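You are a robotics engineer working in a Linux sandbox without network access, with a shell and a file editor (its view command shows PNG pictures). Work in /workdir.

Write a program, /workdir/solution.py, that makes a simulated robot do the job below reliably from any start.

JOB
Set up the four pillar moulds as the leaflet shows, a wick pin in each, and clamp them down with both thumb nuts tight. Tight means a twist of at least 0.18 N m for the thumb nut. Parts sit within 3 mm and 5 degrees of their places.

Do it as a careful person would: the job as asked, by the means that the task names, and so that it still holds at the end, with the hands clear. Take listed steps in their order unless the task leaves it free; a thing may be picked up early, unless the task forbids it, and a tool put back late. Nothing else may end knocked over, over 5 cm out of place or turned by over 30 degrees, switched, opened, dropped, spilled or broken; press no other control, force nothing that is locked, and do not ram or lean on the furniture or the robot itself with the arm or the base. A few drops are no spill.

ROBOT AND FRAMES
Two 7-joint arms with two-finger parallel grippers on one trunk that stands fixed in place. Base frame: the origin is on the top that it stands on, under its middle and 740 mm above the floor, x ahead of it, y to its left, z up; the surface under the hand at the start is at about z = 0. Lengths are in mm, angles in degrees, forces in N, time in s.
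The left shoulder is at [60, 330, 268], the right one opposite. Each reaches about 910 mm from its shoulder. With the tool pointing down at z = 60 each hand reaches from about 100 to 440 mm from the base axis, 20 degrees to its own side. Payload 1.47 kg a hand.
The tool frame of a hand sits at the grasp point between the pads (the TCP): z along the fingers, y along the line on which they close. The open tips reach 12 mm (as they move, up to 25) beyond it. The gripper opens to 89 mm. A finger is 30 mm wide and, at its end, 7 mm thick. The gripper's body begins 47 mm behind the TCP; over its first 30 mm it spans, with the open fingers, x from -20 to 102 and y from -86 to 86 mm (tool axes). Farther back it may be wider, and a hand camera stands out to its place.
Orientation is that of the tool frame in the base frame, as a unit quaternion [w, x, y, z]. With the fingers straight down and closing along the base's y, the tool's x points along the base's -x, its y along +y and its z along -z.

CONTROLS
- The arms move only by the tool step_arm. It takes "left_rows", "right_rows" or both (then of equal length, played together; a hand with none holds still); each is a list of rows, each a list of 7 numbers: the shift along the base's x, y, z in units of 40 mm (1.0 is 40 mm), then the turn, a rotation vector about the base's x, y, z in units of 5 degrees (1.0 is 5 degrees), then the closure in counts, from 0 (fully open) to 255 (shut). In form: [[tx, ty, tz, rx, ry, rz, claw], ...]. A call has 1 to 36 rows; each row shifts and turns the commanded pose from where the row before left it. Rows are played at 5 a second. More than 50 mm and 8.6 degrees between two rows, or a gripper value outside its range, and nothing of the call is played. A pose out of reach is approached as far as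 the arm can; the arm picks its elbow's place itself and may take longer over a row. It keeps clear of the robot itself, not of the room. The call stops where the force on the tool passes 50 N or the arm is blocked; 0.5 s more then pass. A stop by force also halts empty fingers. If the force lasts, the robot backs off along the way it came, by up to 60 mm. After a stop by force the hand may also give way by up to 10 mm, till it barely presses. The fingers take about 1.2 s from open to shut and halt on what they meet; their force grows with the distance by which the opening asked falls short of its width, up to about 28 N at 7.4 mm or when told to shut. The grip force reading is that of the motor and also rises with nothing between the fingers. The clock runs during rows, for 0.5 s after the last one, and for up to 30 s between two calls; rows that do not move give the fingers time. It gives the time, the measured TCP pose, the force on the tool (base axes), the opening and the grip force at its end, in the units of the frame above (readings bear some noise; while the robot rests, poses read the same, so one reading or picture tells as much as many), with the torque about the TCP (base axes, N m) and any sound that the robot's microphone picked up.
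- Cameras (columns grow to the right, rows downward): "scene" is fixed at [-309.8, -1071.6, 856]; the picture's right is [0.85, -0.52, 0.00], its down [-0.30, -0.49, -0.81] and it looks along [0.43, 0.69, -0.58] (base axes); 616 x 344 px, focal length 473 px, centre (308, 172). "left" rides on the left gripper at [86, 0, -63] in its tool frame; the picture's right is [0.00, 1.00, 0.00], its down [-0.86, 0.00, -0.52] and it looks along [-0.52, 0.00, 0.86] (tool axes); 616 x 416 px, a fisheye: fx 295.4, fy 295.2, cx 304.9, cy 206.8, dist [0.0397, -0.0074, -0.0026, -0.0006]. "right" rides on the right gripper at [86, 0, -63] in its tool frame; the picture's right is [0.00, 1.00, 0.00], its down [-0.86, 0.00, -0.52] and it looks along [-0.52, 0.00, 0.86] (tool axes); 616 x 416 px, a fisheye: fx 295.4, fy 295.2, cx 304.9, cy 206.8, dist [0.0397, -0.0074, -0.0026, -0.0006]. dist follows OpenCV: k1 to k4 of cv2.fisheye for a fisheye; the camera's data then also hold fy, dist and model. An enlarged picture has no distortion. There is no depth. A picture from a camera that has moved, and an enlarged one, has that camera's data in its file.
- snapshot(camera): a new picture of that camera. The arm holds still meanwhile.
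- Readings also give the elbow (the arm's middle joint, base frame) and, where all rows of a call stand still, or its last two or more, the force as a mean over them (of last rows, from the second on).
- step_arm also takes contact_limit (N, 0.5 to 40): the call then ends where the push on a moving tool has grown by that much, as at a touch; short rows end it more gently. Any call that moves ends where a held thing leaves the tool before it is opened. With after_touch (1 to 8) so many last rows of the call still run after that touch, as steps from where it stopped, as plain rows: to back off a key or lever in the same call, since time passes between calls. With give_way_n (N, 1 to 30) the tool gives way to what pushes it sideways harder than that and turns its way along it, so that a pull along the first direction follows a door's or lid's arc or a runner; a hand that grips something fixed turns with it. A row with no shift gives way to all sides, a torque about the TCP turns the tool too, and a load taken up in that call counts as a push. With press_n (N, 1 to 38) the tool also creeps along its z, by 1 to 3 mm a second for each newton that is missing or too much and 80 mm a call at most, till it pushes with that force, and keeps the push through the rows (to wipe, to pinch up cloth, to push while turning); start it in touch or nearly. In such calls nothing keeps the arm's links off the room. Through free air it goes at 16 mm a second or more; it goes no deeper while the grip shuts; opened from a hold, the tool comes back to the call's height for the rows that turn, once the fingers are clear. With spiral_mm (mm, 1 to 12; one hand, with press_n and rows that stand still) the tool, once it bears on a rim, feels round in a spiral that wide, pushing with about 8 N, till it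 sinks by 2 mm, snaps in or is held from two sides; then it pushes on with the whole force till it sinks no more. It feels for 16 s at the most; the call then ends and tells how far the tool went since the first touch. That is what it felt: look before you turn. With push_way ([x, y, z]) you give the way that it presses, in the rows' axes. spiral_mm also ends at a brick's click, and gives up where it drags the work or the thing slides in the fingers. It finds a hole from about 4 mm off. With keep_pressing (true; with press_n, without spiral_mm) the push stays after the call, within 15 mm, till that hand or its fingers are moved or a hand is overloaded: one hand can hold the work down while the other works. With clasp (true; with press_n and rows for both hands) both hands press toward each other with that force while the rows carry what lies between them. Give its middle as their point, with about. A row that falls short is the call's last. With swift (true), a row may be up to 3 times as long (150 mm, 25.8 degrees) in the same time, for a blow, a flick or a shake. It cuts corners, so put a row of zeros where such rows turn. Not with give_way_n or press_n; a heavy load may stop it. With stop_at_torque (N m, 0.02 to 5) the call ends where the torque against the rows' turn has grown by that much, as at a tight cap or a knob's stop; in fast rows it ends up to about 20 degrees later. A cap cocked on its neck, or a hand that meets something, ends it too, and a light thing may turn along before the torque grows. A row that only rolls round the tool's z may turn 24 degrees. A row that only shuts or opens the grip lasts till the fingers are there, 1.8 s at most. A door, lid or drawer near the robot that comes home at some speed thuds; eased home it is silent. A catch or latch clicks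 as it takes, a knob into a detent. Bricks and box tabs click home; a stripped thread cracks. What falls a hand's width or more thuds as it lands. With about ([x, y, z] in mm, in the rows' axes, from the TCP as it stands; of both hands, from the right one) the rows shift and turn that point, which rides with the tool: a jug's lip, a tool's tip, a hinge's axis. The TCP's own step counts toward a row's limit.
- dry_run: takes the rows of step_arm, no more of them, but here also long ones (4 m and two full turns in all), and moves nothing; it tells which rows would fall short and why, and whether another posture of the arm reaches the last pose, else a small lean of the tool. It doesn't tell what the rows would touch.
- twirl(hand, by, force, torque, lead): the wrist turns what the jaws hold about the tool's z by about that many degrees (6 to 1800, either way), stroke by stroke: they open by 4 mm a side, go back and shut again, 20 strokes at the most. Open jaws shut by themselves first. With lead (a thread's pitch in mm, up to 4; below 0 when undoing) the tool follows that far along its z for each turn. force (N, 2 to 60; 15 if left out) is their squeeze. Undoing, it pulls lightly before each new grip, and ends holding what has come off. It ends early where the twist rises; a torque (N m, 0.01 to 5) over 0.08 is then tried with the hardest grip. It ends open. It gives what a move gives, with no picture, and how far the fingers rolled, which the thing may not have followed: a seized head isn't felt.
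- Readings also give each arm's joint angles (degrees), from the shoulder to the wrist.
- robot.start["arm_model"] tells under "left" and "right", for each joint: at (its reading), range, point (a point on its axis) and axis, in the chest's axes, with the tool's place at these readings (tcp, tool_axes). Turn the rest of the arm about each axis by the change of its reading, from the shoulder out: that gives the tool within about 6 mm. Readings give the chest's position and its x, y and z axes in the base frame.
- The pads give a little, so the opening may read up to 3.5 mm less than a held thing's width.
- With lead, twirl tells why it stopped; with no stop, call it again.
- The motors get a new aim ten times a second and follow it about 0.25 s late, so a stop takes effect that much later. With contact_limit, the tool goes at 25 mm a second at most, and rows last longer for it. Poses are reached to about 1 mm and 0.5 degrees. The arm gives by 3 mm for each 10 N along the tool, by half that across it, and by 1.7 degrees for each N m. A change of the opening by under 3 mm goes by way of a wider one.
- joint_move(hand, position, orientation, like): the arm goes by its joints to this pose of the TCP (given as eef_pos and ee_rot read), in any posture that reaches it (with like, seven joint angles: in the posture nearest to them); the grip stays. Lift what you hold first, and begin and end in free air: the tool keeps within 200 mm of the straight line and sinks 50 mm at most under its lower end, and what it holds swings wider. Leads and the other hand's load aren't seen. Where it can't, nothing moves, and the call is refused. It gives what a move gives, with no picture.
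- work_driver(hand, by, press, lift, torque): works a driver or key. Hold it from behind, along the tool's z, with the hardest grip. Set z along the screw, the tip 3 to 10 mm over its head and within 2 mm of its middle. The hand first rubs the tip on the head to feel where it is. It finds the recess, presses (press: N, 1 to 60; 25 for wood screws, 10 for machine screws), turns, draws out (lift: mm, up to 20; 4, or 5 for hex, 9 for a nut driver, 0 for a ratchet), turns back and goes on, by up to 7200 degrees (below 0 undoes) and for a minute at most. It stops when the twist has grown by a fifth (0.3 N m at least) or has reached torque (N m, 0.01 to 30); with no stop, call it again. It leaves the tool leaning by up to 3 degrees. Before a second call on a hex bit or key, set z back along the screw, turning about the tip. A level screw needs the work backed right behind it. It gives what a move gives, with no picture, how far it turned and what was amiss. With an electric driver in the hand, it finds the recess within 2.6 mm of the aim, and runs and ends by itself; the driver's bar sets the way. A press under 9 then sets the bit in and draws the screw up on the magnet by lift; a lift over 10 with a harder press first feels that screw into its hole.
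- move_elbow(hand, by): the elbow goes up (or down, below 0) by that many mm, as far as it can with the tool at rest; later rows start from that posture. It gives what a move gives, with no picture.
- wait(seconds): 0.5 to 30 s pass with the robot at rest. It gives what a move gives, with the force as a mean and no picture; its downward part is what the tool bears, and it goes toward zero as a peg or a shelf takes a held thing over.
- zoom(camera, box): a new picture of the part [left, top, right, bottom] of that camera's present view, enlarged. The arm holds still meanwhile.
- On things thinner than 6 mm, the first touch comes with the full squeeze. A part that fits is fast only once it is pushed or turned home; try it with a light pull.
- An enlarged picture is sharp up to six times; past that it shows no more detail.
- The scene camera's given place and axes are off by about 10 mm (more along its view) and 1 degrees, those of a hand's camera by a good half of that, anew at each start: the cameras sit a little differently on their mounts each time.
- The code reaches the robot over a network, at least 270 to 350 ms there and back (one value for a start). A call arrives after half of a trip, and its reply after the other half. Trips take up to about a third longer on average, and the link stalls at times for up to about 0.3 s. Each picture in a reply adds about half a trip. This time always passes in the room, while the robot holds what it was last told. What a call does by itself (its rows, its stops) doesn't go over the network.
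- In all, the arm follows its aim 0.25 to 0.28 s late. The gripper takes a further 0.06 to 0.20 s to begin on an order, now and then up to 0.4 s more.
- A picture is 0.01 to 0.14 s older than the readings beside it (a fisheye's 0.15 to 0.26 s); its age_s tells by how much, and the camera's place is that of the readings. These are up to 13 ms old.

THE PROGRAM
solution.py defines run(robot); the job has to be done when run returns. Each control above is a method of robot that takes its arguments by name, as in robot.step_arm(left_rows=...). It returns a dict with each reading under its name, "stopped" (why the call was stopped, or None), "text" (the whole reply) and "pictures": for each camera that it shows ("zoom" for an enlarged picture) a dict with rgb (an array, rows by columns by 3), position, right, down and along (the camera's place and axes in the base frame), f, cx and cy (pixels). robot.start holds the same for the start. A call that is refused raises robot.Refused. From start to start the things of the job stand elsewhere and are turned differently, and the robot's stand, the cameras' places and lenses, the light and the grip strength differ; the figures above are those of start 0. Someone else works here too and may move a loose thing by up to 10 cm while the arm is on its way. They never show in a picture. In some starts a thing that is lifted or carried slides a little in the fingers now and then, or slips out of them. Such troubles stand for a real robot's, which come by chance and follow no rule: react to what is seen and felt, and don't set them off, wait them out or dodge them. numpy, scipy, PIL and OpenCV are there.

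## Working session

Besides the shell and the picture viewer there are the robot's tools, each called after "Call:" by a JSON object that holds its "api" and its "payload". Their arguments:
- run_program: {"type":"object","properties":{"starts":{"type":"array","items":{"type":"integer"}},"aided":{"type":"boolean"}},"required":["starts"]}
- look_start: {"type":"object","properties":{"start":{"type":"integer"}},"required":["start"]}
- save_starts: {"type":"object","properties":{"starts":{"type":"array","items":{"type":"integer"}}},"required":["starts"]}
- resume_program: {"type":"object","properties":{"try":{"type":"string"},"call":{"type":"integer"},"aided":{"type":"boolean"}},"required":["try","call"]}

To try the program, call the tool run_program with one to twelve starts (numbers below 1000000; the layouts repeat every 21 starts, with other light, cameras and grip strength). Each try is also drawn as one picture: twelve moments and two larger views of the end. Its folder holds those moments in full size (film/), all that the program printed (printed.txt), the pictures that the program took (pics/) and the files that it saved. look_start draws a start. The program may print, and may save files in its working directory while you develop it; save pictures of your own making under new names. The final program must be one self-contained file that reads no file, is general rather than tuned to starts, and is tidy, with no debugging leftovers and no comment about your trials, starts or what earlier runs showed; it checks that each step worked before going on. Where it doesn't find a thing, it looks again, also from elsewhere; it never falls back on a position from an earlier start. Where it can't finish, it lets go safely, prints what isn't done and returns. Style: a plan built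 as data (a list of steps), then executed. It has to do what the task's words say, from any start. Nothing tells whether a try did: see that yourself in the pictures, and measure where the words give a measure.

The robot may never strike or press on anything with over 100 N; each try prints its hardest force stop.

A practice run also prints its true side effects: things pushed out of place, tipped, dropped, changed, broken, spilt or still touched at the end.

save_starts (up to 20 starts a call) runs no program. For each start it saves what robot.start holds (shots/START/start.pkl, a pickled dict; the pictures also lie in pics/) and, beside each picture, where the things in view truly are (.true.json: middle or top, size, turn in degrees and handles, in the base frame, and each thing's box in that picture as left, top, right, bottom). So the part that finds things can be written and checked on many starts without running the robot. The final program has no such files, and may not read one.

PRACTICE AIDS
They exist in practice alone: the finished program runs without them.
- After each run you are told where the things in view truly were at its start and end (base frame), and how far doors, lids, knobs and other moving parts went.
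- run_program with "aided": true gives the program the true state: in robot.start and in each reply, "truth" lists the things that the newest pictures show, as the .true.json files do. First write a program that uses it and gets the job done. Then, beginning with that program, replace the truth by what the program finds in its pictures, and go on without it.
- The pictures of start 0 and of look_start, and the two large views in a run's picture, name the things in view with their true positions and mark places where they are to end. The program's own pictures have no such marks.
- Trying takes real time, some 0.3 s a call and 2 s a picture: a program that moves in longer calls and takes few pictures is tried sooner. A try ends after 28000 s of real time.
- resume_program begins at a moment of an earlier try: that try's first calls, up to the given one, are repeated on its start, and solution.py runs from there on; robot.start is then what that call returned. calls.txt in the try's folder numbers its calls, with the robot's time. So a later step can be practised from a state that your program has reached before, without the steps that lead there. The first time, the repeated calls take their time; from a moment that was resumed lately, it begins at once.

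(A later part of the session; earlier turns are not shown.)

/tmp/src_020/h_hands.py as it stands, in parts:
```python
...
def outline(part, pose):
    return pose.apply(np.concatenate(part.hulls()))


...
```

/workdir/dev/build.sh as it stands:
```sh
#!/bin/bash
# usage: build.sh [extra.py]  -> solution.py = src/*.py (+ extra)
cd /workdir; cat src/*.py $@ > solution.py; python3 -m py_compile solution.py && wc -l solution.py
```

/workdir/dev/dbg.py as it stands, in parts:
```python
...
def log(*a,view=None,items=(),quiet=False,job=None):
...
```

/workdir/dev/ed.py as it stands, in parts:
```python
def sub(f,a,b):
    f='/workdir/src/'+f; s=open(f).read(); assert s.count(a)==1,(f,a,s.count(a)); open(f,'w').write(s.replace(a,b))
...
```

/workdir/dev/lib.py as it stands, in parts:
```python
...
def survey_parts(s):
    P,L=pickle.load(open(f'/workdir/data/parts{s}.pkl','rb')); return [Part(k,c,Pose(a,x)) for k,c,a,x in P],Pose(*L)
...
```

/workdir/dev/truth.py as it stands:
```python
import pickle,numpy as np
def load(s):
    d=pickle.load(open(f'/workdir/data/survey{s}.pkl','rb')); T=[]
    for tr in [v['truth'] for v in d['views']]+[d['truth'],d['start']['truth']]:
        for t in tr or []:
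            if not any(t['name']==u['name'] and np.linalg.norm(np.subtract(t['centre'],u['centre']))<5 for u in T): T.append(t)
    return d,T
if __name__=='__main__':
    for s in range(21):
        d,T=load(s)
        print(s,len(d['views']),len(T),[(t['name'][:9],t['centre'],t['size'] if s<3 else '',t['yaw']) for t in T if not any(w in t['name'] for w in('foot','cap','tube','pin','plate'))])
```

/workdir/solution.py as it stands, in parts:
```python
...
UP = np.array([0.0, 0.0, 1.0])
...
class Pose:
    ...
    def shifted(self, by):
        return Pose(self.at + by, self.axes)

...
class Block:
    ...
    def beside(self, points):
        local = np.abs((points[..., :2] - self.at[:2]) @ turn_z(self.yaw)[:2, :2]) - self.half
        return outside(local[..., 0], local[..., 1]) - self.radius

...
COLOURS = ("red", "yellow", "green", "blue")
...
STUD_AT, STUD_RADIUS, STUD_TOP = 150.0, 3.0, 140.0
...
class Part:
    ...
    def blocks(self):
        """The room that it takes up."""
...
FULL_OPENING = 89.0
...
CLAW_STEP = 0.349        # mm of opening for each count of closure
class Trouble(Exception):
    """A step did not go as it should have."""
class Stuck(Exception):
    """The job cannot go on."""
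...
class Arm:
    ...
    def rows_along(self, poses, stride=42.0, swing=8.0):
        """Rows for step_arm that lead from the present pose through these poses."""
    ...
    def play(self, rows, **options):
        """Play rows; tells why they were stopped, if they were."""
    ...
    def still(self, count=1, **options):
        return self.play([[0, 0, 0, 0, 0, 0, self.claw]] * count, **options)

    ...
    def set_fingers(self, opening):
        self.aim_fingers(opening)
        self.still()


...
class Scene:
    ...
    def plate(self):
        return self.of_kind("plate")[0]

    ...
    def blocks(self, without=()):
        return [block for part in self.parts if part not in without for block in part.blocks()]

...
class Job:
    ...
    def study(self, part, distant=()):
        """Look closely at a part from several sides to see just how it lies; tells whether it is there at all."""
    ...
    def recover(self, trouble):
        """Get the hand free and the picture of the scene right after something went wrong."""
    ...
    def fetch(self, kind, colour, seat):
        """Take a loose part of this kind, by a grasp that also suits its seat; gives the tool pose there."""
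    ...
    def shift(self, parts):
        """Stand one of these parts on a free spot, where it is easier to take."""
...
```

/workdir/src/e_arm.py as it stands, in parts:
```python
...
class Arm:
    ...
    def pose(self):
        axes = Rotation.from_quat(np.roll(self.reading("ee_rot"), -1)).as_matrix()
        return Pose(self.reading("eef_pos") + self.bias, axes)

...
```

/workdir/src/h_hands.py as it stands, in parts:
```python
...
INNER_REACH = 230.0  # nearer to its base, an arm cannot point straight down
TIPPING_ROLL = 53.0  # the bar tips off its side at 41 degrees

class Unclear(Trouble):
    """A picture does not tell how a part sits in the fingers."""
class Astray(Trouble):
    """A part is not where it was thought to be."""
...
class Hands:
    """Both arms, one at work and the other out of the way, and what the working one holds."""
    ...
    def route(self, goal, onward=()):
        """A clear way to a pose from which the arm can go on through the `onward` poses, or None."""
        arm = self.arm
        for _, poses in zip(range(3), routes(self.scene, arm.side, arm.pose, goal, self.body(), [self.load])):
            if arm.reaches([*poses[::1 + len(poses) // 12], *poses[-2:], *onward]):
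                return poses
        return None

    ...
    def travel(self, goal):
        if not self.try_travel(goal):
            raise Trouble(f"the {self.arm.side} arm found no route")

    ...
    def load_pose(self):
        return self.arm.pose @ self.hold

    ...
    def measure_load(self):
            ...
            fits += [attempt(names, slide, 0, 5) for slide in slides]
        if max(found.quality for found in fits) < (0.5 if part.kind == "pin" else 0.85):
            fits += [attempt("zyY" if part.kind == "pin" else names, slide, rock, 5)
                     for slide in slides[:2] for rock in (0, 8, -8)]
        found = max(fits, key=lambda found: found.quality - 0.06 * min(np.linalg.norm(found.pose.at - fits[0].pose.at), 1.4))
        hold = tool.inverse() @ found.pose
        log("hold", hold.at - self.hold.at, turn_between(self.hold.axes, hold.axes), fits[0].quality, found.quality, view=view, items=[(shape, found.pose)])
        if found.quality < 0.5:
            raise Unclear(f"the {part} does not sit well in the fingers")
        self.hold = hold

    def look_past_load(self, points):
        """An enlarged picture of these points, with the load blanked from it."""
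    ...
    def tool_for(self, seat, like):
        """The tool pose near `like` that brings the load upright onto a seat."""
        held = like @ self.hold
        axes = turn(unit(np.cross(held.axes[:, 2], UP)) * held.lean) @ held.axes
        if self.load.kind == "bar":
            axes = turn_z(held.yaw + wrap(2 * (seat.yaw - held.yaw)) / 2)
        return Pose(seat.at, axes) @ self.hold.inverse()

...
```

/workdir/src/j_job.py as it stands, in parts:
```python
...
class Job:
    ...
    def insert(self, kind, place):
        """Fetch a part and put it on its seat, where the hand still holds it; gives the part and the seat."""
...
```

```bash
cd /workdir; cat src/j_job.py src/k_plan.py
```

```text
# ----------------------------------------------------------------- the steps

SUPPORT = {"pin": "foot", "tube": "foot", "cap": "tube"}
TIGHT = 0.28         # N m, well over the 0.18 that count as tight
SEATED = 2.2         # a part that is no higher than this over its seat is home


class Job:
    """The state of the work, and the actions that the plan's steps name."""

    def __init__(self, robot):
        self.scene = Scene()
        self.hands = Hands(robot, self.scene)
        self.filled = {}         # the part in each place, by its kind and that place
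        self.lost = []           # parts that have to be found again
        self.vouched = []        # parts that were studied closely during this step

    def seat(self, kind, place):
        along = 0 if kind == "bar" else place if kind == "nut" else RECESS_AT[place]
        return self.scene.plate.pose @ Pose([along, 0, SEAT_Z[kind]])

    def loose(self):
        return [part for part in self.scene.parts if part not in self.filled.values() and part is not self.hands.load]

    def exposed(self):
        """The parts that no other covers."""
        stacks = {place: part for (_, place), part in self.filled.items()}
        return self.loose() + list(stacks.values())

    def move_plate(self, pose):
        change = pose @ self.scene.plate.pose.inverse()
        for part in [self.scene.plate, *self.filled.values()]:
            part.pose = change @ part.pose

    def move_stud(self, along, at):
        """Take the plate to lie with one stud at this place, and the other as near to its own as can be."""
        direction = unit((at - self.scene.plate.pose.apply([-along, 0, 0])) * [1, 1, 0]) * np.sign(along)
        self.move_plate(Pose(at * [1, 1, 0] - along * direction, turn_z(heading(direction))))

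    def presence(self, part, views, span=3):
        """How well a part shows where it is thought to be; 1 if these views do not show that place."""
        freedoms = [*FLAT, TURN_Z] if part.kind in ("plate", "bar") or not part.upright else FLAT
        found = fit(part.shape, part.pose, nearest_views(views, part.pose, 3), freedoms, [span, span, 1][:len(freedoms)],
                    self.scene.blocks([part]))
        return found.quality if found.share > 0.5 else 1.0

    def review(self, view, target):
        """Make sure that the parts round one that is about to be taken have not been moved."""
        for part in self.loose():
            if part is not target and part not in self.vouched and apart(part.pose.at, target.pose.at) < 180:
                quality = self.presence(part, [view])
                log("review", part, quality, quiet=quality > 0.5, view=view if quality < 0.5 else None, items=[(part.shape, part.pose)])
                if quality < 0.25:
                    raise Astray(part)

    # -- finding again

    def study(self, part, distant=()):
        """Look closely at a part from several sides to see just how it lies; tells whether it is there at all."""
        hands, side = self.hands, "left" if part.middle[1] > 0 else "right"
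        points, along = part.outline(part.pose), np.concatenate(part.hulls())[:, 0]
        if part.kind == "bar":
            looks = [(points[along * end > 90], part.pose.yaw + flank * np.array([90, 60, 120, 30, 150]))
                     for end, flank in ((-1, 1), (1, 1), (1, -1), (-1, -1))]
        else:
            looks = [(points, heading(part.middle - SHOULDER[side]) + angle + np.array([0, 25, -25])) for angle in (60, 180, 300)]
        close, wide = [], []
        for points, yaws in looks:
            hands.use(side)
            view = hands.look_at(np.vstack([points + 12, points - 12]), yaws, 140)
            if view:
                close.append(view)
                wide.append(hands.arm.snapshot())
        views = close if len(close) > 1 else close + nearest_views(distant, part.pose)
        found = lie_of(part, views, self.scene.blocks_near(part, part.middle))
        for view in close:
            log("study", part, found.pose.at, found.pose.yaw, found.pose.lean, found.quality, found.share, view=view, items=[(part.shape, found.pose)])
        if found.quality < SURE or found.share < 0.35:
            return False
        part.pose = found.pose
        self.vouched.append(part)
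        self.scene.carve(wide)
        self.scene.clutter.forget([Block(part.middle, 30, 0)] if part.kind == "bar" else part.blocks())
        return True

    def search(self, part, views, free, tried):
        """Study the places where a part may be, but for those `tried` before; tells whether it was found."""
        was, known = part.pose, [other for other in self.scene.parts if other not in self.lost]
        stayed = part in self.filled.values() or self.presence(part, views) > 0.35
        for poses in (lambda: [was] * stayed, lambda: likely_poses(part, views, known, free)[:4]):
            for part.pose in poses():
                if all(name != str(part) or apart(at, part.middle) > 10 for name, at in tried):
                    if self.study(part, views) and not any(other.coincides(part) for other in known):
                        if np.linalg.norm(part.middle - part.middle_at(was)) > 4 or part.pose.lean > 6:
                            self.filled = {key: other for key, other in self.filled.items() if other is not part}
                        return True
                    tried.append((str(part), part.middle))
        part.pose = was
        return False

    def look_again(self):
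        """Find the parts that have gone astray, and any other that is no longer in its place."""
        scene, views, tried = self.scene, [], []
        for twist, count in ((0, 4), (35, 16), (-35, 16)):
            views += station_views(self.hands, twist, self.lost[0].middle, count)
            if scene.plate in self.lost or self.presence(scene.plate, views) < 0.45:
                found = Part("plate")
                if not locate([found], views):
                    self.move_plate(found.pose)
            self.lost += [part for part in self.exposed() if part not in self.lost and self.presence(part, views) < 0.35]
            self.lost = [part for part in self.lost if part is not scene.plate]
            log("again", [str(part) for part in self.lost])
            free = (MAP[..., 0] > 0) & (clear_of_leaflet(scene.leaflet, MAP) > 14)
            if twist >= 0:
                free &= scene.clutter.distance(MAP) > 2
            for part in list(self.lost):
                if self.search(part, views, free, tried) or part in self.filled.values():
                    self.lost.remove(part)
            if not self.lost:
                return
        raise Stuck(f"the {self.lost[0]} is nowhere to be seen")

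    def recover(self, trouble):
        """Get the hand free and the picture of the scene right after something went wrong."""
        hands = self.hands
        if isinstance(trouble, Astray) and trouble.part not in self.lost:
            self.lost.append(trouble.part)
        if hands.load and not hands.holds_on():
            hands.load.pose = Pose(hands.load_pose.at * [1, 1, 0], turn_z(hands.load_pose.yaw))
            self.lost = [hands.load] + [part for part in self.lost if part is not hands.load]
            hands.load = None
        hands.withdraw()
        if hands.load:
            hands.put_aside()
        if self.lost:
            self.look_again()
        else:
            hands.park()

    # -- fetching

    def take(self, grasp):
        self.hands.take(grasp, self.review, 0.2 if grasp.part in self.vouched else 0.5)

    def fetch(self, kind, colour, seat):
        """Take a loose part of this kind, by a grasp that also suits its seat; gives the tool pose there."""
        hands, plate = self.hands, self.scene.plate
        for part in self.loose():
            if part is not plate and plate.blocks()[0].beside(part.outline(part.pose)).min() < 0:
                self.shift([part])
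        parts = [part for part in self.loose() if part.kind == kind and part.colour in (None, colour)]
        for _ in range(3):
            if kind == "bar" and not self.study(parts[0]):
                raise Astray(parts[0])
            tilts = (0,) if kind == "nut" else [tilt for tilt in TILTS if abs(tilt) <= 20]
            options = [grasps(self.scene, part, seat, tilts, hands.side) for part in parts if part.upright]
            options = min(filter(None, options), key=lambda options: options[0].cost, default=None)
            grasp = options and options[0].cost < 45 and hands.approach(options)
            if grasp:
                self.take(grasp)
                return grasp.drop
            self.shift(parts)
        raise Trouble(f"no grasp brings the {parts[0]} to its place")

    def shift(self, parts):
        """Stand one of these parts on a free spot, where it is easier to take."""
        hands = self.hands
        options = [grasps(self.scene, part, None, TILTS, hands.side) for part in parts]
        for choice in sorted(filter(None, options), key=lambda options: options[0].cost):
            grasp = hands.approach(choice)
            if grasp:
                self.take(grasp)
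                return hands.put_aside()
        raise Astray(parts[0], "is out of the fingers' reach")

    def study_studs(self):
        """Look closely at the tops of both studs, and take the plate's place from them."""
        hands = self.hands
        hands.use("left" if self.scene.of_kind("bar")[0].pose.at[1] > 0 else "right")
        for along in (-STUD_AT, STUD_AT):
            top = self.scene.plate.pose @ Pose([along, 0, STUD_TOP])
            points = top.apply([[10, 10, 0], [-10, -10, 0], [10, -10, -24], [-10, 10, -24]])
            view = hands.look_at(points, tool_yaw(hands.arm.pose) + np.array([0, 45, -45, 90, -90, 180]), 60)
            found = fit(STUD_SHAPE, top, [view] if view else [], FLAT, [6, 6], guesses=3)
            log("stud", found.pose.at - top.at, found.quality, view=view, items=[(STUD_SHAPE, found.pose)])
            if found.quality < 0.45:
                raise Astray(self.scene.plate)
            self.move_stud(along, found.pose.at)

    # -- setting in

    def find_seat(self, kind, place):
        """The seat's pose, as a picture from over it shows what the part goes into."""
        seat, plate = self.seat(kind, place), self.scene.plate
        if kind == "bar":
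            return seat
        support = self.filled.get((SUPPORT.get(kind), place), plate)
        shape, pose = (STUD_SHAPE, seat.shifted(UP * (STUD_TOP - seat.at[2]))) if kind == "nut" else (support.shape, support.pose)
        view = self.hands.look_past_load(Pose([*seat.at[:2], ENTRY_Z[kind]]).apply(36 * np.vstack([np.eye(3), -np.eye(3)]) * [1, 1, 0.5]))
        blocks = [block for block in self.scene.blocks([self.hands.load, support]) if not block.is_under(seat.at)]
        found = fit(shape, pose, [view], FLAT, [5, 5], blocks, guesses=3)
        log("seat", found.pose.at - pose.at, found.quality, found.points, view=view, items=[(shape, found.pose)])
        if found.quality < 0.45:
            raise Astray(support)
        if kind == "nut":
            self.move_stud(place, found.pose.at)
        elif support is plate:
            self.move_plate(plate.pose.shifted(found.pose.at - pose.at))
        else:
            support.pose = found.pose
            return Pose([*support.pose.at[:2], seat.at[2]], seat.axes)
        return self.seat(kind, place)

    def bring(self, kind, place, drop):
        """Carry the load over its seat and let it down till it touches; gives the seat."""
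        hands, arm, seat = self.hands, self.hands.arm, self.seat(kind, place)
        stack = max([ENTRY_Z[kind]] + [block.top for block in self.scene.blocks([hands.load]) if block.is_under(seat.at)])

        def over(height):
            return hands.tool_for(seat, drop).shifted(UP * (height - seat.at[2]))

        high = over(max(stack + 30, STUD_TOP + 12))
        if apart(arm.pose.at, high.at) < 12:
            arm.move(Pose([*arm.pose.at[:2], high.at[2]], arm.pose.axes), high, stride=25)
        else:
            hands.travel(high)
        hands.measure_load()
        if not rated(self.scene, hands.load, arm.side, [over(seat.at[2] + 1)], 3, seat.at):
            raise Trouble(f"the {hands.load} has slid too far in the fingers")
        arm.move(over(stack + 30))
        seat = self.find_seat(kind, place)
        ready = over(ENTRY_Z[kind] + 4)
        arm.move(over(stack + 27), over(ENTRY_Z[kind] + 20), stride=25)
        if not arm.feel(ready, 5):
            arm.settle(ready)
            log("ready", arm.pose.at - ready.at, turn_between(ready.axes, arm.pose.axes))
            arm.feel(over(seat.at[2] - (30 if kind == "pin" else 6)), 5, 2.5)
        log("touch", arm.pose.at - over(seat.at[2]).at, arm.reading("ft_force"))
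        return seat

    def push_home(self, seat, search):
        """Tell whether the load is on its seat, after a light push and, if allowed, a search by touch."""
        hands, arm, kind = self.hands, self.hands.arm, self.hands.load.kind

        def gap():
            return hands.load_pose.at[2] - seat.at[2]

        if gap() > SEATED / 2:
            arm.still(4, press_n=8, push_way=[0, 0, -1])
            log("press", gap(), arm.reading("ft_force"))
        if gap() > SEATED and (search or gap() < ENTRY_Z[kind] - SEAT_Z[kind] - 1):
            arm.still(2, press_n=10, spiral_mm=3, push_way=[0, 0, -1])
            log("spiral", gap(), arm.reading("ft_force"), self.hands.link.readings["stopped"])
        if not hands.holds_on():
            raise Astray(hands.load)
        return -3 < gap() <= (10 if kind == "bar" else SEATED)

    def confirm(self, part, seat):
        """See that a part which was let go stands on its seat."""
        hands, points = self.hands, part.outline(seat)
        for angle in (None, 70, -140):
            if part.kind == "bar":
                view = hands.look_at(points, [seat.yaw + 90, seat.yaw - 90], 110 + (angle or 0) / 3) and hands.arm.snapshot()
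            else:
                view = hands.arm.zoom(points) if angle is None else hands.look_at(points, [tool_yaw(hands.arm.pose) + angle])
            blocks = self.scene.blocks_near(part, seat.at)
            found = fit(part.shape, part.pose, [view] if view else [], [*FLAT, SHIFT_Z, TURN_X, TURN_Y], [2, 2, 3, 0, 0], blocks, 4)
            log("check", found.pose.at - seat.at, found.pose.lean, found.quality, view=view, items=[(part.shape, found.pose)])
            if found.quality > 0.55 and np.linalg.norm((found.pose.at - seat.at) * [1, 1, 0.8]) < 3 and found.pose.lean < 4:
                part.pose = fit(part.shape, seat, [view], FLAT, [1.5, 1.5], blocks).pose if part.kind != "bar" else seat
                return
        if found.quality < 0.7:
            raise Astray(part)
        part.pose = found.pose
        raise Trouble(f"the {part} is not on its seat")

    def insert(self, kind, place):
        """Fetch a part and put it on its seat, where the hand still holds it; gives the part and the seat."""
        drop = self.fetch(kind, place, self.seat(kind, place))
        part = self.hands.load
        for attempt in range(4):
            seat = self.bring(kind, place, drop)
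            if self.push_home(seat, attempt > 0):
                return part, Pose(seat.at, turn_z(self.hands.load_pose.yaw))
        raise Trouble(f"the {part} would not go in")

    def set_in(self, kind, place):
        """Put a part of this kind in its place."""
        if kind == "bar":
            self.study_studs()
        part, seat = self.insert(kind, place)
        self.hands.let_go()
        part.pose = seat
        self.confirm(part, seat)
        self.filled[kind, place] = part

    # -- the nuts

    def gauge(self, place):
        """Find the nut under the open fingers from two sides; gives how far it stands over the bar."""
        arm, nut = self.hands.arm, self.filled["nut", place]
        points = np.vstack([nut.outline(nut.pose) + 5 * way for way in (-1, 1)])
        views = [arm.zoom(points)]
        arm.play(arm.rows_along([arm.pose.nudged(TURN_Z * (100 if spin(arm.side, arm.pose) < 180 else -100))]))
        views.append(arm.zoom(points))
        found = fit(nut.shape, nut.pose, views, [*FLAT, SHIFT_Z], [6, 6, 6], guesses=3)
        for view in views:
            log("gauge", found.pose.at - nut.pose.at, found.pose.at[2], found.quality, view=view, items=[(nut.shape, found.pose)])
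        if found.quality < 0.45:
            raise Astray(nut)
        self.move_stud(place, found.pose.at)
        nut.pose = found.pose
        return nut.pose.at[2] - CLAMPED_Z

    def go_to_nut(self, place):
        """Bring the open fingers over a nut on its stud, unless they are round it."""
        hands, nut = self.hands, self.filled["nut", place]
        if not hands.arm or apart(hands.arm.pose.at, nut.pose.at) > 8 or hands.arm.pose.at[2] > nut.top + 30:
            options = grasps(self.scene, nut, None, (0,), hands.side)
            if not options or not hands.approach(options):
                raise Trouble("the fingers cannot get at the nut")
            self.gauge(place)

    def turn_nut(self, place, degrees, **options):
        """Put the fingers round a nut and turn it; tells whether the twist rose, and how far it has yet to go."""
        arm, nut = self.hands.arm, self.filled["nut", place]
        grip = grip_pose(nut, Pose(nut.pose.at, turn_z(tool_yaw(arm.pose))), GRIP_Z["nut"], 0)
        arm.feel(grip, 6)
        arm.settle(grip, 0.5)
        stopped = arm.twirl(degrees, **options) or ""
        return "twist" in stopped or "too hard" in stopped, self.gauge(place)

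    def screw_on(self, kind, place):
        """Put a nut on its stud and start it on the thread."""
        nut, seat = self.insert(kind, place)
        nut.pose, self.hands.load = seat, None
        self.filled[kind, place] = nut
        self.hands.arm.twirl(450)
        self.gauge(place)

    def run_down(self, kind, place):
        """Screw a nut down till it all but meets the bar; alone, it would lever the other end up."""
        self.go_to_nut(place)
        gap = self.filled[kind, place].pose.at[2] - CLAMPED_Z
        for _ in range(8):
            if gap < 1.1:
                return
            bound, gap = self.turn_nut(place, min(900, 360 * (gap - 0.6) / PITCH))
            if bound and gap > 3:
                _, gap = self.turn_nut(place, -400)
            elif bound:
                return
        raise Trouble("the nut does not run down its thread")

    def tighten(self, kind, place):
        self.go_to_nut(place)
        for _ in range(3):
            bound, gap = self.turn_nut(place, 720, torque=TIGHT)
            if bound and gap < 2:
                return
        raise Trouble("the nut does not come tight")


# ------------------------------------------------------------------ the plan

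@dataclass(eq=False)
class Step:
    action: object       # the method of Job that does it
    kind: str
    place: object = None
    done: bool = False

    def __str__(self):
        where = {-STUD_AT: " at the red end", STUD_AT: " at the blue end", None: ""}.get(self.place, f" of the {self.place} mould")
        return f"{self.action.__name__.replace('_', ' ')} the {self.kind}{where}"


def make_plan():
    """The leaflet's steps.  The nuts are tightened in turn, and the first once more."""
    return [*(Step(Job.set_in, kind, colour) for kind in ("foot", "pin", "tube", "cap") for colour in COLOURS),
            Step(Job.set_in, "bar"),
            *(Step(action, "nut", stud) for stud in (-STUD_AT, STUD_AT) for action in (Job.screw_on, Job.run_down)),
            *(Step(Job.tighten, "nut", stud) for stud in (STUD_AT, -STUD_AT, STUD_AT))]


ATTEMPTS = 6


def remaining(job, plan):
    """The steps still to do; one whose part is no longer in its place is open again."""
    for step in plan:
        step.done = (step.kind, step.place) in job.filled and (step.done or step.action in (Job.set_in, Job.screw_on))
    return [step for step in plan if not step.done]


def work(job, plan):
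    """Do the first open step till none is left."""
    failures = dict.fromkeys(plan, 0)
    trouble = None
    while remaining(job, plan):
        step = remaining(job, plan)[0]
        try:
            if trouble:
                job.recover(trouble)
                trouble = None
            else:
                log("STEP", step, job=job)
                step.action(job, step.kind, step.place)
                step.done = True
                job.vouched.clear()
        except Trouble as new:
            print(f"{step}: {new}")
            log("TROUBLE", new)
            trouble = new
            failures[step] += 1
            if failures[step] >= ATTEMPTS:
                raise Stuck(f"could not {step}") from new


def clear_away(hands, refused):
    """Put down what is still held, and take the hands out of the way, as far as that can be done."""
    def put_down():
        if hands.load and hands.holds_on():
            hands.put_aside()

    def set_down_here():
        if hands.load and hands.holds_on():
            hands.arm.feel(hands.arm.pose.shifted(-UP * hands.arm.pose.at[2]), 4)
            hands.let_go()
        hands.load = None

    for action in (hands.withdraw, put_down, set_down_here, hands.withdraw, hands.park):
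        try:
            action()
        except (Trouble, refused) as reason:
            print(f"While clearing away: {reason}.")


def run(robot):
    job, plan = Job(robot), make_plan()
    try:
        survey(job.hands)
        work(job, plan)
    except (Stuck, Trouble, robot.Refused) as reason:
        print(f"Stopped: {reason}.")
    clear_away(job.hands, robot.Refused)
    undone = dict.fromkeys(map(str, remaining(job, plan)))
    print(f"Not done: {'; '.join(undone)}." if undone else "The moulds are set up and clamped.")
```

```bash
cd /workdir; cat dev/x_drop.py; cat dev/lg.sh; ls runs | tail -30; ls runs/022_start37 | head -20; ls shots | head -50; cat dev/lib.py
```

```text
def run(robot):
    job=Job(robot); hands=job.hands; sc=job.scene
    survey(hands); log("STEP",job=job)
    bar=sc.of_kind("bar")[0]
    try:
        for _ in range(2):
            job.study_bar(bar)
            if bar.upright: break
            job.shift([bar]); log("shifted",bar.pose.at,view=hands.arm.snapshot())
    except Trouble as t:
        log("TROUBLE",t)
        if hands.load: return
    rng=np.random.default_rng(int(abs(robot.start["left_ft_force"][0]*1000+sc.plate.pose.at[1]*77)))
    todo=[]
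    for kind in ("foot","cap","pin","tube","nut"):
        P=sc.of_kind(kind); todo+=[(P[i],k) for k,i in enumerate(rng.permutation(len(P))[:2])]
    for part,k in todo:
        try:
            flip=k==1 and part.kind in ("foot","cap","nut")
            opts=grasps(sc,part,None,(40,) if flip else (0,),hands.arm and hands.arm.side)
            g=opts and hands.approach(opts)
            if not g: log("skip",part); continue
            hands.take(g,lambda *a:None); arm=hands.arm
            spots=free_spots(sc,part,np.array([300,250*MIRROR[arm.side],0]))
            if k==1 and part.kind=="pin": spots=[sc.plate.pose.apply([rng.uniform(-80,80),rng.uniform(-30,30),0])]+spots
            done=False
            for spot in spots[:40:2]:
                for yaw in rng.permutation(np.arange(0,360,30)):
                    tool=tool_pose(0*UP,yaw,-80 if flip else rng.uniform(-6,6))
                    tool=tool.shifted(spot+UP*152-(tool@hands.hold).at)
                    if 20<spin(arm.side,tool)<340 and posture(arm.side,tool) and sc.room(tool.apply(hands.body()),sc.blocks([part]))>12 and hands.try_travel(tool):
                        done=True; break
                if done: break
            if not done: log("no spot",part); hands.put_aside(); continue
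            arm.aim_fingers(89); v=rng.normal(size=2)*0.25
            arm.play([[v[0],v[1],0.05,0,0,0,arm.claw]]*5); hands.load=None
            part.pose=Pose(spot); log("dropped",part,flip,spot,hands.link.readings.get("heard"))
            hands.rise(260)
            pts=spot+np.array([[60,60,0],[-60,-60,0],[60,-60,0],[-60,60,0]]); y0=heading(spot-SHOULDER[arm.side])
            for a in (60,180,300):
                view=hands.look_at(pts,[y0+a,y0+a+25,y0+a-25],240)
                if view: log("fallen",part,view=view)
        except Trouble as t:
            log("TROUBLE",t); hands.load=None; hands.arm.set_fingers(89); hands.rise(260)
    log("STEP",job=job)
    station_views(hands); hands.park()
#!/bin/bash
# lg.sh RUN [from-pattern] : compact log
f=/workdir/runs/$1/log.txt
if [ -n "$2" ]; then sed -n "/$2/,\$p" $f; else cat $f; fi | cut -c1-150 | grep -v "^station\|^close" | awk '/^dry/{d++; if(d<=1)print; next}{d=0; print}' | head -${3:-60}
019_start7
020_start1
020_start24
020_start25
020_start26
020_start27
020_start29
020_start30
020_start32
020_start33
020_start34
020_start35
020_start42
021_start16
021_start17
021_start18
021_start2
021_start20
022_start37
022_start38
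022_start39
022_start40
022_start41
022_start43
022_start44
022_start46
022_start47
022_start48
022_start50
022_start54
calls.txt
film
film.png
log.txt
o001.jpg
o002.jpg
o003.jpg
o004.jpg
o005.jpg
o006.jpg
o007.jpg
o008.jpg
o009.jpg
o010.jpg
o011.jpg
o012.jpg
o013.jpg
o014.jpg
o015.jpg
o016.jpg
0
1
10
11
12
13
14
15
16
17
18
19
2
20
21
22
3
4
5
6
7
8
9
import glob,sys,os,pickle,time
os.environ.setdefault('OMP_NUM_THREADS','1')
def log(*a,**k): pass
for f in sorted(glob.glob('/workdir/src/*.py')): exec(compile(open(f).read(),f,'exec'))
sys.path.insert(0,'/workdir/dev')
from truth import load
np.set_printoptions(precision=2,suppress=True,linewidth=170)
def overlay(view,items,scale=1):
    im=cv2.resize(view.rgb,None,fx=scale,fy=scale,interpolation=cv2.INTER_CUBIC).copy()
    m=cv2.resize(view.open_pixels,None,fx=scale,fy=scale,interpolation=cv2.INTER_NEAREST)
    cv2.drawContours(im,cv2.findContours(m,cv2.RETR_LIST,cv2.CHAIN_APPROX_NONE)[0],-1,(0,255,255),1)
    for shape,pose in items:
        P=shape.seen_from(pose.inverse().apply(view.eye.at),np.linalg.norm(view.eye.at-pose.at)<.45*view.focal[0])[0]
        for u,v in (view.project(pose.apply(P))+.5)*scale-.5:
            if 0<=u<im.shape[1] and 0<=v<im.shape[0]: cv2.circle(im,(int(round(u)),int(round(v))),1,(255,0,255),-1)
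    return im
def save(ims,cols=3,out='/tmp/t.png'):
    h=max(i.shape[0] for i in ims); w=max(i.shape[1] for i in ims); cols=min(cols,len(ims)); rows=(len(ims)+cols-1)//cols
    W=np.zeros((h*rows,w*cols,3),np.uint8)
    for k,i in enumerate(ims):
        if i.ndim==2: i=np.dstack([i]*3)
        W[k//cols*h:k//cols*h+i.shape[0],k%cols*w:k%cols*w+i.shape[1]]=np.clip(i,0,255)
    cv2.imwrite(out,W[...,::-1])

def getv(run,n):
    d=pickle.load(open(f'/workdir/runs/{run}/v{n:03d}.pkl','rb')); m=Mount(); m.error=d['error']; return View(d,m,d['opening']),[Pose(*p) for p in d['poses']]
def crop(v,items,c,half,scale):
    im=overlay(v,items,scale); u=(v.project(np.array(c,float))*scale).astype(int); h=half*scale
    im=cv2.copyMakeBorder(im,h,h,h,h,0); return im[max(u[1],0):u[1]+2*h,max(u[0],0):u[0]+2*h]
def survey_views(s):
    d,T=load(s); M={k:Mount() for k in SIDES}
    for k,e in pickle.load(open(f'/workdir/data/mount{s}.pkl','rb')).items(): M[k].error=e
    return [View(v['pic'],M[v['hand']]) for v in d['views']],T
def mosaic(V,z=0):
    L=[from_above(v,v.rgb,z) for v in V]; g=np.stack(np.meshgrid(MAP_X,MAP_Y),-1)
    D=np.array([np.where(seen,np.linalg.norm(g-v.eye.at[:2],axis=2),1e4) for v,(im,seen) in zip(V,L)])
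    A=np.array([im for im,_ in L]); k=D.argmin(0)
    return np.take_along_axis(A,k[None,...,None],0)[0]*(D.min(0)<1e4)[...,None].astype(np.uint8)
def survey_parts(s):
    P,L=pickle.load(open(f'/workdir/data/parts{s}.pkl','rb')); return [Part(k,c,Pose(a,x)) for k,c,a,x in P],Pose(*L)
def load_state(run,call):
    S=pickle.load(open(f'/workdir/runs/{run}/s{call:04d}.pkl','rb')); sc=Scene()
    sc.parts=[Part(k,c,Pose(*p)) for k,c,p in S['parts']]; sc.leaflet=Pose(*S['leaflet'])
    c=sc.clutter; c.counts[:,1]=2*(np.unpackbits(S['solid'])[:np.prod(S['shape'])].reshape(S['shape'])[:26]==0); c.forget([])
    return sc,S
def height_map(sc):
    h=sc.clutter.solid.sum(0)*12; im=cv2.applyColorMap(np.uint8(np.clip(h,0,255)),cv2.COLORMAP_JET)[...,::-1].copy(); im[h==0]=255
    for b in sc.blocks()+ROBOT_BLOCKS: im[np.abs(b.beside(sc.clutter.map))<2.5]=0
    return cv2.resize(im,None,fx=2,fy=2,interpolation=cv2.INTER_NEAREST).transpose(1,0,2)[::-1,::-1]
def why(sc,part,side,tool,play=7):
    pts=np.vstack([tool.apply(hand_points(open_width(part,g),5)) for g in (0,play)])
    blocks=[b for b in sc.blocks([part]) if not b.is_under(part.pose.at)]
    back,along,up=sc.leaflet.inverse().apply(pts).T; s,c=np.sin(np.radians(LEAFLET_LEAN)),np.cos(np.radians(LEAFLET_LEAN))
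    P=[posture(side,tool.shifted(UP*r)) for r in (0,160)]
    return dict(spin=spin(side,tool),parts=min(b.distance(pts).min() for b in blocks),robot=min(b.distance(pts).min() for b in ROBOT_BLOCKS),
      leaf=outside(up*s-back*c,np.abs(along)-LEAFLET_HALF,up-LEAFLET_LENGTH*c).min()-3,wall=sc.leaflet.at[0]+LEAFLET_DEPTH-pts[:,0].max(),clut=sc.clutter.distance(pts).min(),
      arm=min(arm_room(side,pts+UP*r) for r in (0,110)),low=pts[:,2].min(),strain=max(p[1] for p in P) if all(P) else -1)
def run_views(run,S=None):
    V=[];sides=[]
    for l in open(f'/workdir/runs/{run}/log.txt'):
        if l.startswith('station'): sides.append((l.split()[1],int(l.split('[')[-1].split(']')[0])))
        elif l.startswith('found'): break
    M={s:Mount() for s in SIDES}
    for side,n in sides:
        v=getv(run,n)[0]; v.mount=M[side]
        if S: v.mount.error=S['arms'][side][0]; v.open_pixels=v.mask_hand()
        V.append(v)
    return V,M
def first_state(run): return load_state(run,int(sorted(glob.glob(f'/workdir/runs/{run}/s0*.pkl'))[0][-8:-4]))
def rough_views(run):
    """station views with the mounts as they are after the first calibration (cached)"""
    views,M=run_views(run); f=f'/workdir/data/rough_{run}.pkl'
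    if not os.path.exists(f):
        learn_mounts(list(M.values()), views, rough_rings(views), ((16, 0.3), (6, 0.5), (3, 0.7))); pickle.dump({k:m.error for k,m in M.items()},open(f,'wb'))
    for k,e in pickle.load(open(f,'rb')).items(): M[k].error=e
    for v in views: v.open_pixels=v.mask_hand()
    return views
```

```bash
cd /workdir; for s in 37 39 40 41 47 50 54; do echo "--- $s"; grep -A14 "STEP set in the tube" runs/022_start$s/log.txt | grep -E "^(hold|seat|ready|touch|press|spiral|check)" | cut -c1-110 | head -40; done | head -120
```

```text
--- 37
hold [-0.75 -0.21  0.77] [-0. -0. -0.] 0.98 0.98 [067]
seat [-0.4   0.34  0.  ] 0.94 125 [068]
ready [0.06 0.08 0.46] [-0.04 -0.35 -0.19] 
touch [ 0.56  0.78 -0.64] [-0.6  0.   1. ] 
check [-0.19  0.86 -1.19] 0.4 0.98 [069]
hold [-1.43 -0.17  1.12] [-0.   -0.02 -0.  ] 0.97 0.97 [071]
seat [0.75 0.77 0.  ] 0.91 145 [072]
ready [ 0.45 -0.64  0.92] [ 0.05 -0.11  0.11] 
touch [ 0.05 -0.14 -0.58] [-1.   0.3  1.2] 
check [ 0.01 -0.44 -0.32] 0.4 0.96 [073]
hold [-0.91 -0.28  0.55] [-0.   -0.04  0.  ] 0.98 0.98 [075]
seat [-0.25 -0.3   0.  ] 0.77 145 [076]
ready [-0.18  0.05  0.32] [0.27 0.35 0.02] 
touch [ 1.02  0.15 -0.58] [-0.5  0.3  0.7] 
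check [ 0.17  1.   -1.  ] 0.5 1.0 [077]
hold [-1.66 -0.64  0.99] [-0.   0.1 -0. ] 0.87 0.87 [079]
seat [-0.45  0.32  0.  ] 0.86 126 [080]
ready [ 0.45 -0.   -0.21] [ 0.2   0.21 -0.19] 
touch [ 0.45 -0.3  -1.11] [0.4 0.8 0.4] 
check [-0.28 -1.92 -0.42] 0.94 0.99 [081]
hold [-0.77 -0.37  0.24] [-0.   -0.23  0.  ] 0.87 0.87 [084]
--- 39
hold [-0.57 -0.64  0.37] [-0.    0.01  0.  ] 0.96 0.96 [076]
seat [-0.21 -0.76  0.  ] 0.98 127 [077]
ready [ 0.12 -0.79 -0.26] [ 0.17 -0.39  0.36] 
touch [0.32 0.01 0.34] [-0.6  0.5  0.3] 
check [0.67 1.32 0.13] 1.29 0.95 [078]
hold [-0.96 -0.5   0.43] [-0.   0.1 -0. ] 0.97 0.97 [080]
seat [ 0.13 -0.45  0.  ] 0.86 143 [081]
ready [ 0.37  0.41 -1.43] [0.28 0.47 0.02] 
touch [-0.43 -1.19 -0.33] [-1.1  1.6  0.7] 
check [ 0.03 -0.83 -0.78] 0.31 0.99 [082]
hold [ 0.08 -0.41  0.27] [-0.    0.05  0.  ] 0.97 0.97 [084]
seat [-0.07 -0.92  0.  ] 0.78 145 [085]
ready [ 0.35  0.04 -0.37] [ 0.    0.   -0.03] 
touch [-0.35 -0.06 -0.37] [-1.5  0.   1.1] 
check [-0.64  0.63 -1.15] 0.32 0.96 [086]
hold [-0.78  0.03  0.25] [-0.    0.22  0.  ] 0.96 0.96 [088]
seat [-0.14  0.31  0.  ] 0.83 145 [089]
ready [ 0.32 -0.72 -0.21] [-0.54  0.24 -0.22] 
touch [-0.78  0.48 -0.41] [ 0.1 -0.5  1. ] 
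check [-1.7  1.1 -1.2] 0.49 0.98 [090]
--- 40
hold [-1.07 -0.28  0.39] [-0.    0.03 -0.  ] 0.91 0.91 [062]
seat [0.66 0.2  0.  ] 0.96 124 [063]
ready [-0.5   0.37  0.52] [ 0.01 -0.08  0.19] 
touch [ 0.7  -0.63  8.22] [-0.1  0.7  0.2] 
press 8.02 [-2.   1.8  7.4] 
hold [-0.    0.02  0.01] [-0.  0. -0.] 0.9 0.9 [064]
seat [-0.14  0.15  0.  ] 0.96 122 [065]
ready [ 0.16 -0.61 -0.39] [-0.13 -0.07 -0.38] 
touch [-0.84 -0.01 -0.39] [-1.1  0.2  0.5] 
check [-1.2   1.47 -0.5 ] 0.87 0.96 [066]
hold [-0.9  -0.31  0.59] [-0.   -0.05 -0.  ] 0.94 0.94 [068]
seat [-0.11 -0.89  0.  ] 0.78 144 [069]
ready [-0.22  0.    0.21] [-0.28  0.14 -0.12] 
touch [0.28 0.2  0.21] [0.2 0.7 0.1] 
check [-0.22 -0.67 -0.52] 1.25 1.0 [070]
hold [-0.71 -0.36  0.44] [ 0.    0.04 -0.  ] 0.95 0.95 [072]
seat [0.06 0.29 0.  ] 0.76 145 [073]
ready [ 0.72 -0.26 -0.55] [ 0.4  -0.17  0.42] 
touch [-0.38 -0.16 -0.55] [-0.7 -0.5  0.6] 
check [-0.45  0.03 -0.84] 0.31 0.92 [074]
hold [-1.58  0.12  0.56] [-0.  -0.1 -0. ] 0.92 0.92 [076]
seat [-0.01 -0.2   0.  ] 0.85 145 [077]
ready [-0.07 -0.38 -0.17] [-0.02 -0.28  0.04] 
touch [-0.57 -0.18 -0.47] [-0.2 -0.5  0.7] 
check [ 0.01  1.32 -1.41] 0.62 0.99 [078]
hold [ 0.24 -0.33  0.06] [ 0.   -0.17 -0.  ] 0.95 0.95 [081]
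--- 41
hold [-0.63 -0.63  0.53] [-0.   -0.04 -0.  ] 0.94 0.94 [078]
seat [0.23 0.34 0.  ] 0.99 119 [079]
ready [0.41 0.   0.29] [-0.11 -0.16 -0.08] 
touch [0.71 0.   7.69] [-1.3  1.  -0.6] 
press 2.39 [-0.4  0.4 -1.4] 
hold [-1.72 -0.02 -0.12] [ 0.   -1.39  0.  ] 0.94 0.94 [080]
seat [ 0.43 -0.44  0.  ] 0.99 118 [081]
ready [-0.23 -0.08 -0.39] [-0.11  0.01 -0.08] 
touch [-1.03 -1.38 -0.49] [ 0.1 -0.1 -0.2] 
check [-1.49 -0.97 -1.02] 0.43 1.0 [082]
hold [-1.52 -0.72  0.63] [-0.    0.03  0.  ] 0.97 0.97 [084]
seat [ 0.74 -0.8   0.  ] 0.9 143 [085]
ready [ 0.16  1.27 -0.37] [-0.13 -0.05  0.4 ] 
touch [-0.14  0.27  7.23] [-1.3 -0.5  0.1] 
press 6.73 [-1.8  1.4  7.1] 
hold [ 1.79  0.04 -0.15] [0.   1.42 0.  ] 0.98 0.98 [086]
seat [0.91 0.53 0.  ] 0.87 130 [087]
ready [-0.02  0.09  1.06] [-0.13  0.1   0.31] 
touch [-1.02 -0.11  7.06] [-0.3  0.6  0.4] 
press -0.36 [ 0.1  0.1 -1.4] 
check [ 0.47  1.31 -0.77] 0.87 0.93 [088]
hold [-1.02 -0.65  0.79] [ 0.   -0.21  0.  ] 0.95 0.95 [090]
seat [-0.48  0.39  0.  ] 0.78 144 [091]
ready [ 0.45 -0.44  0.1 ] [ 0.35  0.16 -0.08] 
touch [ 0.45  0.36 -0.8 ] [1.3 0.3 0.2] 
check [-0.11  1.05 -0.96] 0.49 1.0 [092]
hold [-1.28 -0.72  0.96] [-0.   -0.09 -0.  ] 0.95 0.95 [094]
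seat [ 0.43 -0.5   0.  ] 0.89 135 [095]
ready [-0.24 -0.44  0.95] [0.27 0.1  0.17] 
touch [ 0.66 -0.94  6.95] [ 0.3  0.1 -0.1] 
press -0.85 [-0.7  1.7  4.5] 
check [ 0.73  0.36 -0.87] 0.62 0.96 [096]
--- 47
hold [-1.12 -0.22  0.67] [ 0.   -0.13  0.  ] 0.99 0.99 [064]
seat [-0.87 -0.03  0.  ] 0.86 145 [065]
ready [-0.64  0.33 -0.36] [ 0.16 -0.03 -0.16] 
touch [ 1.06 -0.47  0.04] [0.2 1.1 0.2] 
check [ 1.68 -0.51  0.29] 0.45 0.95 [066]
hold [-0.97 -0.15  0.61] [-0.   -0.02 -0.  ] 0.93 0.93 [068]
seat [ 0.28 -0.35  0.  ] 0.87 144 [069]
ready [0.08 0.05 0.21] [-0.52  0.   -0.12] 
touch [ 0.88 -0.05  7.81] [0.  0.3 0.3] 
press -0.59 [-2.5  0.   4.8] 
check [ 0.5   0.8  -0.33] 0.66 0.95 [070]
hold [-1.73 -0.21  0.27] [ 0.   -0.03 -0.  ] 0.96 0.96 [072]
seat [-0.25 -0.2   0.  ] 0.81 145 [073]
ready [-0.44  0.75 -0.06] [-0.19  0.24 -0.15] 
touch [0.96 0.55 6.94] [-0.4  0.  -1.3] 
press -0.56 [-3.2  1.7  9.5] 
```

```bash
cd /workdir; cat dev/ed.py; cat > /tmp/p.py <<'E'
import sys; sys.path.insert(0,'/workdir/dev')
from ed import *
sub('h_hands','''            raise Unclear(f"the {part} does not sit well in the fingers")
        self.hold = hold
''','''            raise Unclear(f"the {part} does not sit well in the fingers")
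        if part.kind != "pin" or np.linalg.norm(hold.at - self.hold.at) > PIN_BLUR:
            self.hold = hold
''')
sub('h_hands','''TIPPING_ROLL = 53.0''','''PIN_BLUR = 4.0       # a pin's slide along itself shows only from this size on
TIPPING_ROLL = 53.0''')
E
python3 /tmp/p.py; python3 - <<'E'
import sys; sys.path.insert(0,'/workdir/dev')
from lib import *
for s in range(21):
    P,L=survey_parts(s); p=[q for q in P if q.kind=='plate'][0]; print(s,p.pose.at[:2].round(),round(p.pose.yaw))
E
grep -h "^hold" runs/022_start*/log.txt | awk '{print}' | python3 -c "
import sys,re
for l in sys.stdin:
    v=[float(x) for x in re.findall(r'-?\d+\.?\d*',l)]
    if max(abs(x) for x in v[:3])>2.5: print(l.strip())"
```

```text
def sub(f,a,b):
    f='/workdir/src/'+f; s=open(f).read(); assert s.count(a)==1,(f,a,s.count(a)); open(f,'w').write(s.replace(a,b))
def between(f,a,b,new):
    f='/workdir/src/'+f; s=open(f).read(); i=s.index(a); j=s.index(b,i+1) if b else len(s); open(f,'w').write(s[:i]+new+s[j:])
0 [339. -93.] -94
1 [394. 105.] -96
2 [253.  66.] -90
3 [375.  73.] -89
4 [319.  65.] -90
5 [342. 173.] -89
6 [388. 191.] -95
7 [369. 118.] -88
8 [248. 138.] 180
9 [325.  89.] -96
10 [368.  16.] -90
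11 [302. -14.] -89
12 [400. 124.] -92
13 [327. 130.] 85
14 [329. 174.] -88
15 [388. 119.] -90
16 [376. 129.] -90
17 [374. 146.] -92
18 [386.  88.] -87
19 [332.  46.] -102
20 [378. -83.] -93
hold [ 0.03 -0.27  9.41] [-0. -0.  0.] 0.34 0.53 [064]
hold [-0.09 -0.15 34.16] [ 0. -0.  0.] 0.53 0.65 [066]
hold [-17.46  -0.26   0.44] [-0.   -9.06  0.  ] 0.41 0.6 [072]
hold [-0.01 -0.37  2.6 ] [-0.  0. -0.] 0.53 0.73 [072]
hold [-0.26 -0.52 -4.66] [ 0.   -0.89  0.  ] 0.14 0.9 [133]
hold [ 0.18 -0.81  6.22] [-0.   0.6 -0. ] 0.62 0.96 [159]
hold [-0.55 -0.84 -3.68] [-0.   -1.86  0.  ] 0.47 0.77 [189]
hold [-0.01 -0.34 -2.72] [-0.  0. -0.] 0.49 0.78 [046]
hold [ 0.54 -0.46 -3.41] [-0.    2.02 -0.  ] 0.68 0.68 [115]
hold [-1.29 -0.35  3.49] [ 0.   -6.82 -0.  ] 0.61 0.75 [116]
hold [-0.   -0.45 -2.6 ] [ 0. -0. -0.] 0.58 0.7 [050]Traceback (most recent call last):
  File "/tmp/p.py", line 3, in <module>
    sub('h_hands','''            raise Unclear(f"the {part} does not sit well in the fingers")
    ~~~^^^^^^^^^^^^^^^^^^^^^^^^^^^^^^^^^^^^^^^^^^^^^^^^^^^^^^^^^^^^^^^^^^^^^^^^^^^^^^^^^^^^^^^
            self.hold = hold
            ^^^^^^^^^^^^^^^^
    ...<2 lines>...
                self.hold = hold
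                ^^^^^^^^^^^^^^^^
    ''')
    ^^^^
  File "/workdir/dev/ed.py", line 2, in sub
    f='/workdir/src/'+f; s=open(f).read(); assert s.count(a)==1,(f,a,s.count(a)); open(f,'w').write(s.replace(a,b))
                           ~~~~^^^
FileNotFoundError: [Errno 2] No such file or directory: '/workdir/src/h_hands'
```

```bash
cd /workdir; sed -i "s/sub('h_hands'/sub('h_hands.py'/" /tmp/p.py; python3 /tmp/p.py
cat > dev/x_mix.py <<'E'

PLATES=np.array([[339,-93],[394,105],[253,66],[375,73],[319,65],[342,173],[388,191],[369,118],[248,138],[325,89],[368,16],[302,-14],[400,124],[327,130],[329,174],[388,119],[376,129],[374,146],[386,88],[332,46],[378,-83]])
import os,traceback
INJECT=[]; RNG=np.random.default_rng(0)
_travel=Hands.travel
def _dropping(self,goal):
    if self.load and INJECT and INJECT[0][0]==self.load.kind and (INJECT[0][1] in (None,self.load.colour)):
        INJECT.pop(0); arm=self.arm; poses=self.route(goal)
        if poses:
            rows=arm.rows_along(poses); k=int(RNG.integers(1,max(len(rows)-2,2))); rows=[list(r) for r in rows[:k+2]]
            for r in rows[k:]: r[6]=float(max(0,(FULL_OPENING-self.load.width-25)/CLAW_STEP))
            arm.play(rows); arm.still(2) if False else None
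            arm.play([[0,0,0,0,0,0,rows[-1][6]]]*2); arm.set_fingers(0)
            log("INJECT",self.load,self.load_pose.at,k,len(poses),arm.opening)
            raise Trouble("dropped on purpose")
    _travel(self,goal)
Hands.travel=_dropping
def drop_tests(job,kinds):
    hands,sc=job.hands,job.scene
    for kind in kinds:
        colour=COLOURS[RNG.integers(4)]; place={"nut":STUD_AT,"bar":None}.get(kind,colour)
        INJECT[:]=[(kind,None)]; trouble=None; part=None; log("STEP drop",kind,colour,job=job)
        try:
          for n in range(7):
            try:
                if trouble:
                    job.recover(trouble); trouble=None
                if part is None or INJECT:
                    seat=job.seat(kind,place); drop=job.fetch(kind,colour,seat); part=hands.load
                    hands.travel(hands.tool_for(seat,drop).shifted(UP*(152-seat.at[2])))
                else:
                    log("STEP regain",part,part.pose.at,part.pose.lean,job=job)
                    for _ in range(3):
                        if part.upright and sc.plate.blocks()[0].beside(part.outline(part.pose)).min()>=0: break
                        job.shift([part]); 
                        if kind=="bar" and not job.study(part): raise Astray(part)
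                    if not job.study(part) or not part.upright: raise Astray(part)
                    log("RESULT ok",part,n); job.vouched.clear(); break
            except Trouble as t:
                log("TROUBLE",t); trouble=t
          else: raise Stuck("too many")
        except Stuck as t:
            log("RESULT fail",part,t,job=job)
            if hands.load: return
            job.lost.clear()
            if part: sc.parts.remove(part)
_work=work
def work(job,plan):
    global RNG
    layout=int(np.argmin(np.linalg.norm(PLATES-job.scene.plate.pose.at[:2],axis=1))); RNG=np.random.default_rng(int(abs(job.scene.plate.pose.at[0])*1e4))
    mode=MODES.get(layout); log("MODE",layout,mode,os.getcwd())
    if mode and mode[0]=="drop": return drop_tests(job,mode[1])
    if mode: INJECT[:]=mode[1]
    _work(job,plan)
E
cat > /tmp/modes.py <<'E'
MODES={7:("drop",["pin","tube","cap","pin","nut","foot"]),10:("drop",["tube","pin","nut","cap","tube","bar"]),15:("drop",["cap","pin","tube","foot","nut","pin"]),20:("drop",["nut","tube","pin","bar","cap","tube"]),
 3:("inj",[("pin",None),("cap","green")]),9:("inj",[("tube","yellow"),("nut",None)]),14:("inj",[("foot","green"),("tube","blue"),("bar",None)])}
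E
dev/build.sh dev/dbg.py dev/x_mix.py /tmp/modes.py; cp -r src /tmp/src_023; python3 - <<'E'
import ast,builtins
src=open('/workdir/solution.py').read(); t=ast.parse(src)
import symtable
st=symtable.symtable(src,'s','exec'); G={s.get_name() for s in st.get_symbols() if s.is_assigned() or s.is_imported() or s.is_namespace()}|set(dir(builtins))
def walk(t):
    for s in t.get_symbols():
        if s.is_global() and s.is_referenced() and s.get_name() not in G: print('undefined',t.get_name(),s.get_name())
    for c in t.get_children(): walk(c)
walk(st)
E
```

```text
2268 solution.py
undefined top self
```

```bash
cd /workdir; cat > dev/chk.py <<'E'
import ast,builtins,symtable
src=open('/workdir/solution.py').read()
st=symtable.symtable(src,'s','exec'); G={s.get_name() for s in st.get_symbols() if s.is_assigned() or s.is_imported() or s.is_namespace()}|set(dir(builtins))
def walk(t):
    for s in t.get_symbols():
        if s.is_global() and s.is_referenced() and s.get_name() not in G and t.get_name()!='top': print('undefined',t.get_name(),s.get_name())
    for c in t.get_children(): walk(c)
walk(st)
T=ast.parse(src); defs={n.name for n in ast.walk(T) if isinstance(n,(ast.FunctionDef,ast.ClassDef))}|{t.id for n in T.body if isinstance(n,ast.Assign) for x in n.targets for t in ast.walk(x) if isinstance(t,ast.Name)}
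used={n.id for n in ast.walk(T) if isinstance(n,ast.Name) and isinstance(n.ctx,ast.Load)}|{n.attr for n in ast.walk(T) if isinstance(n,ast.Attribute)}
print('unused:',sorted(d for d in defs-used if not d.startswith('__')))
E
python3 dev/chk.py
```

```text
unused: ['run']
```

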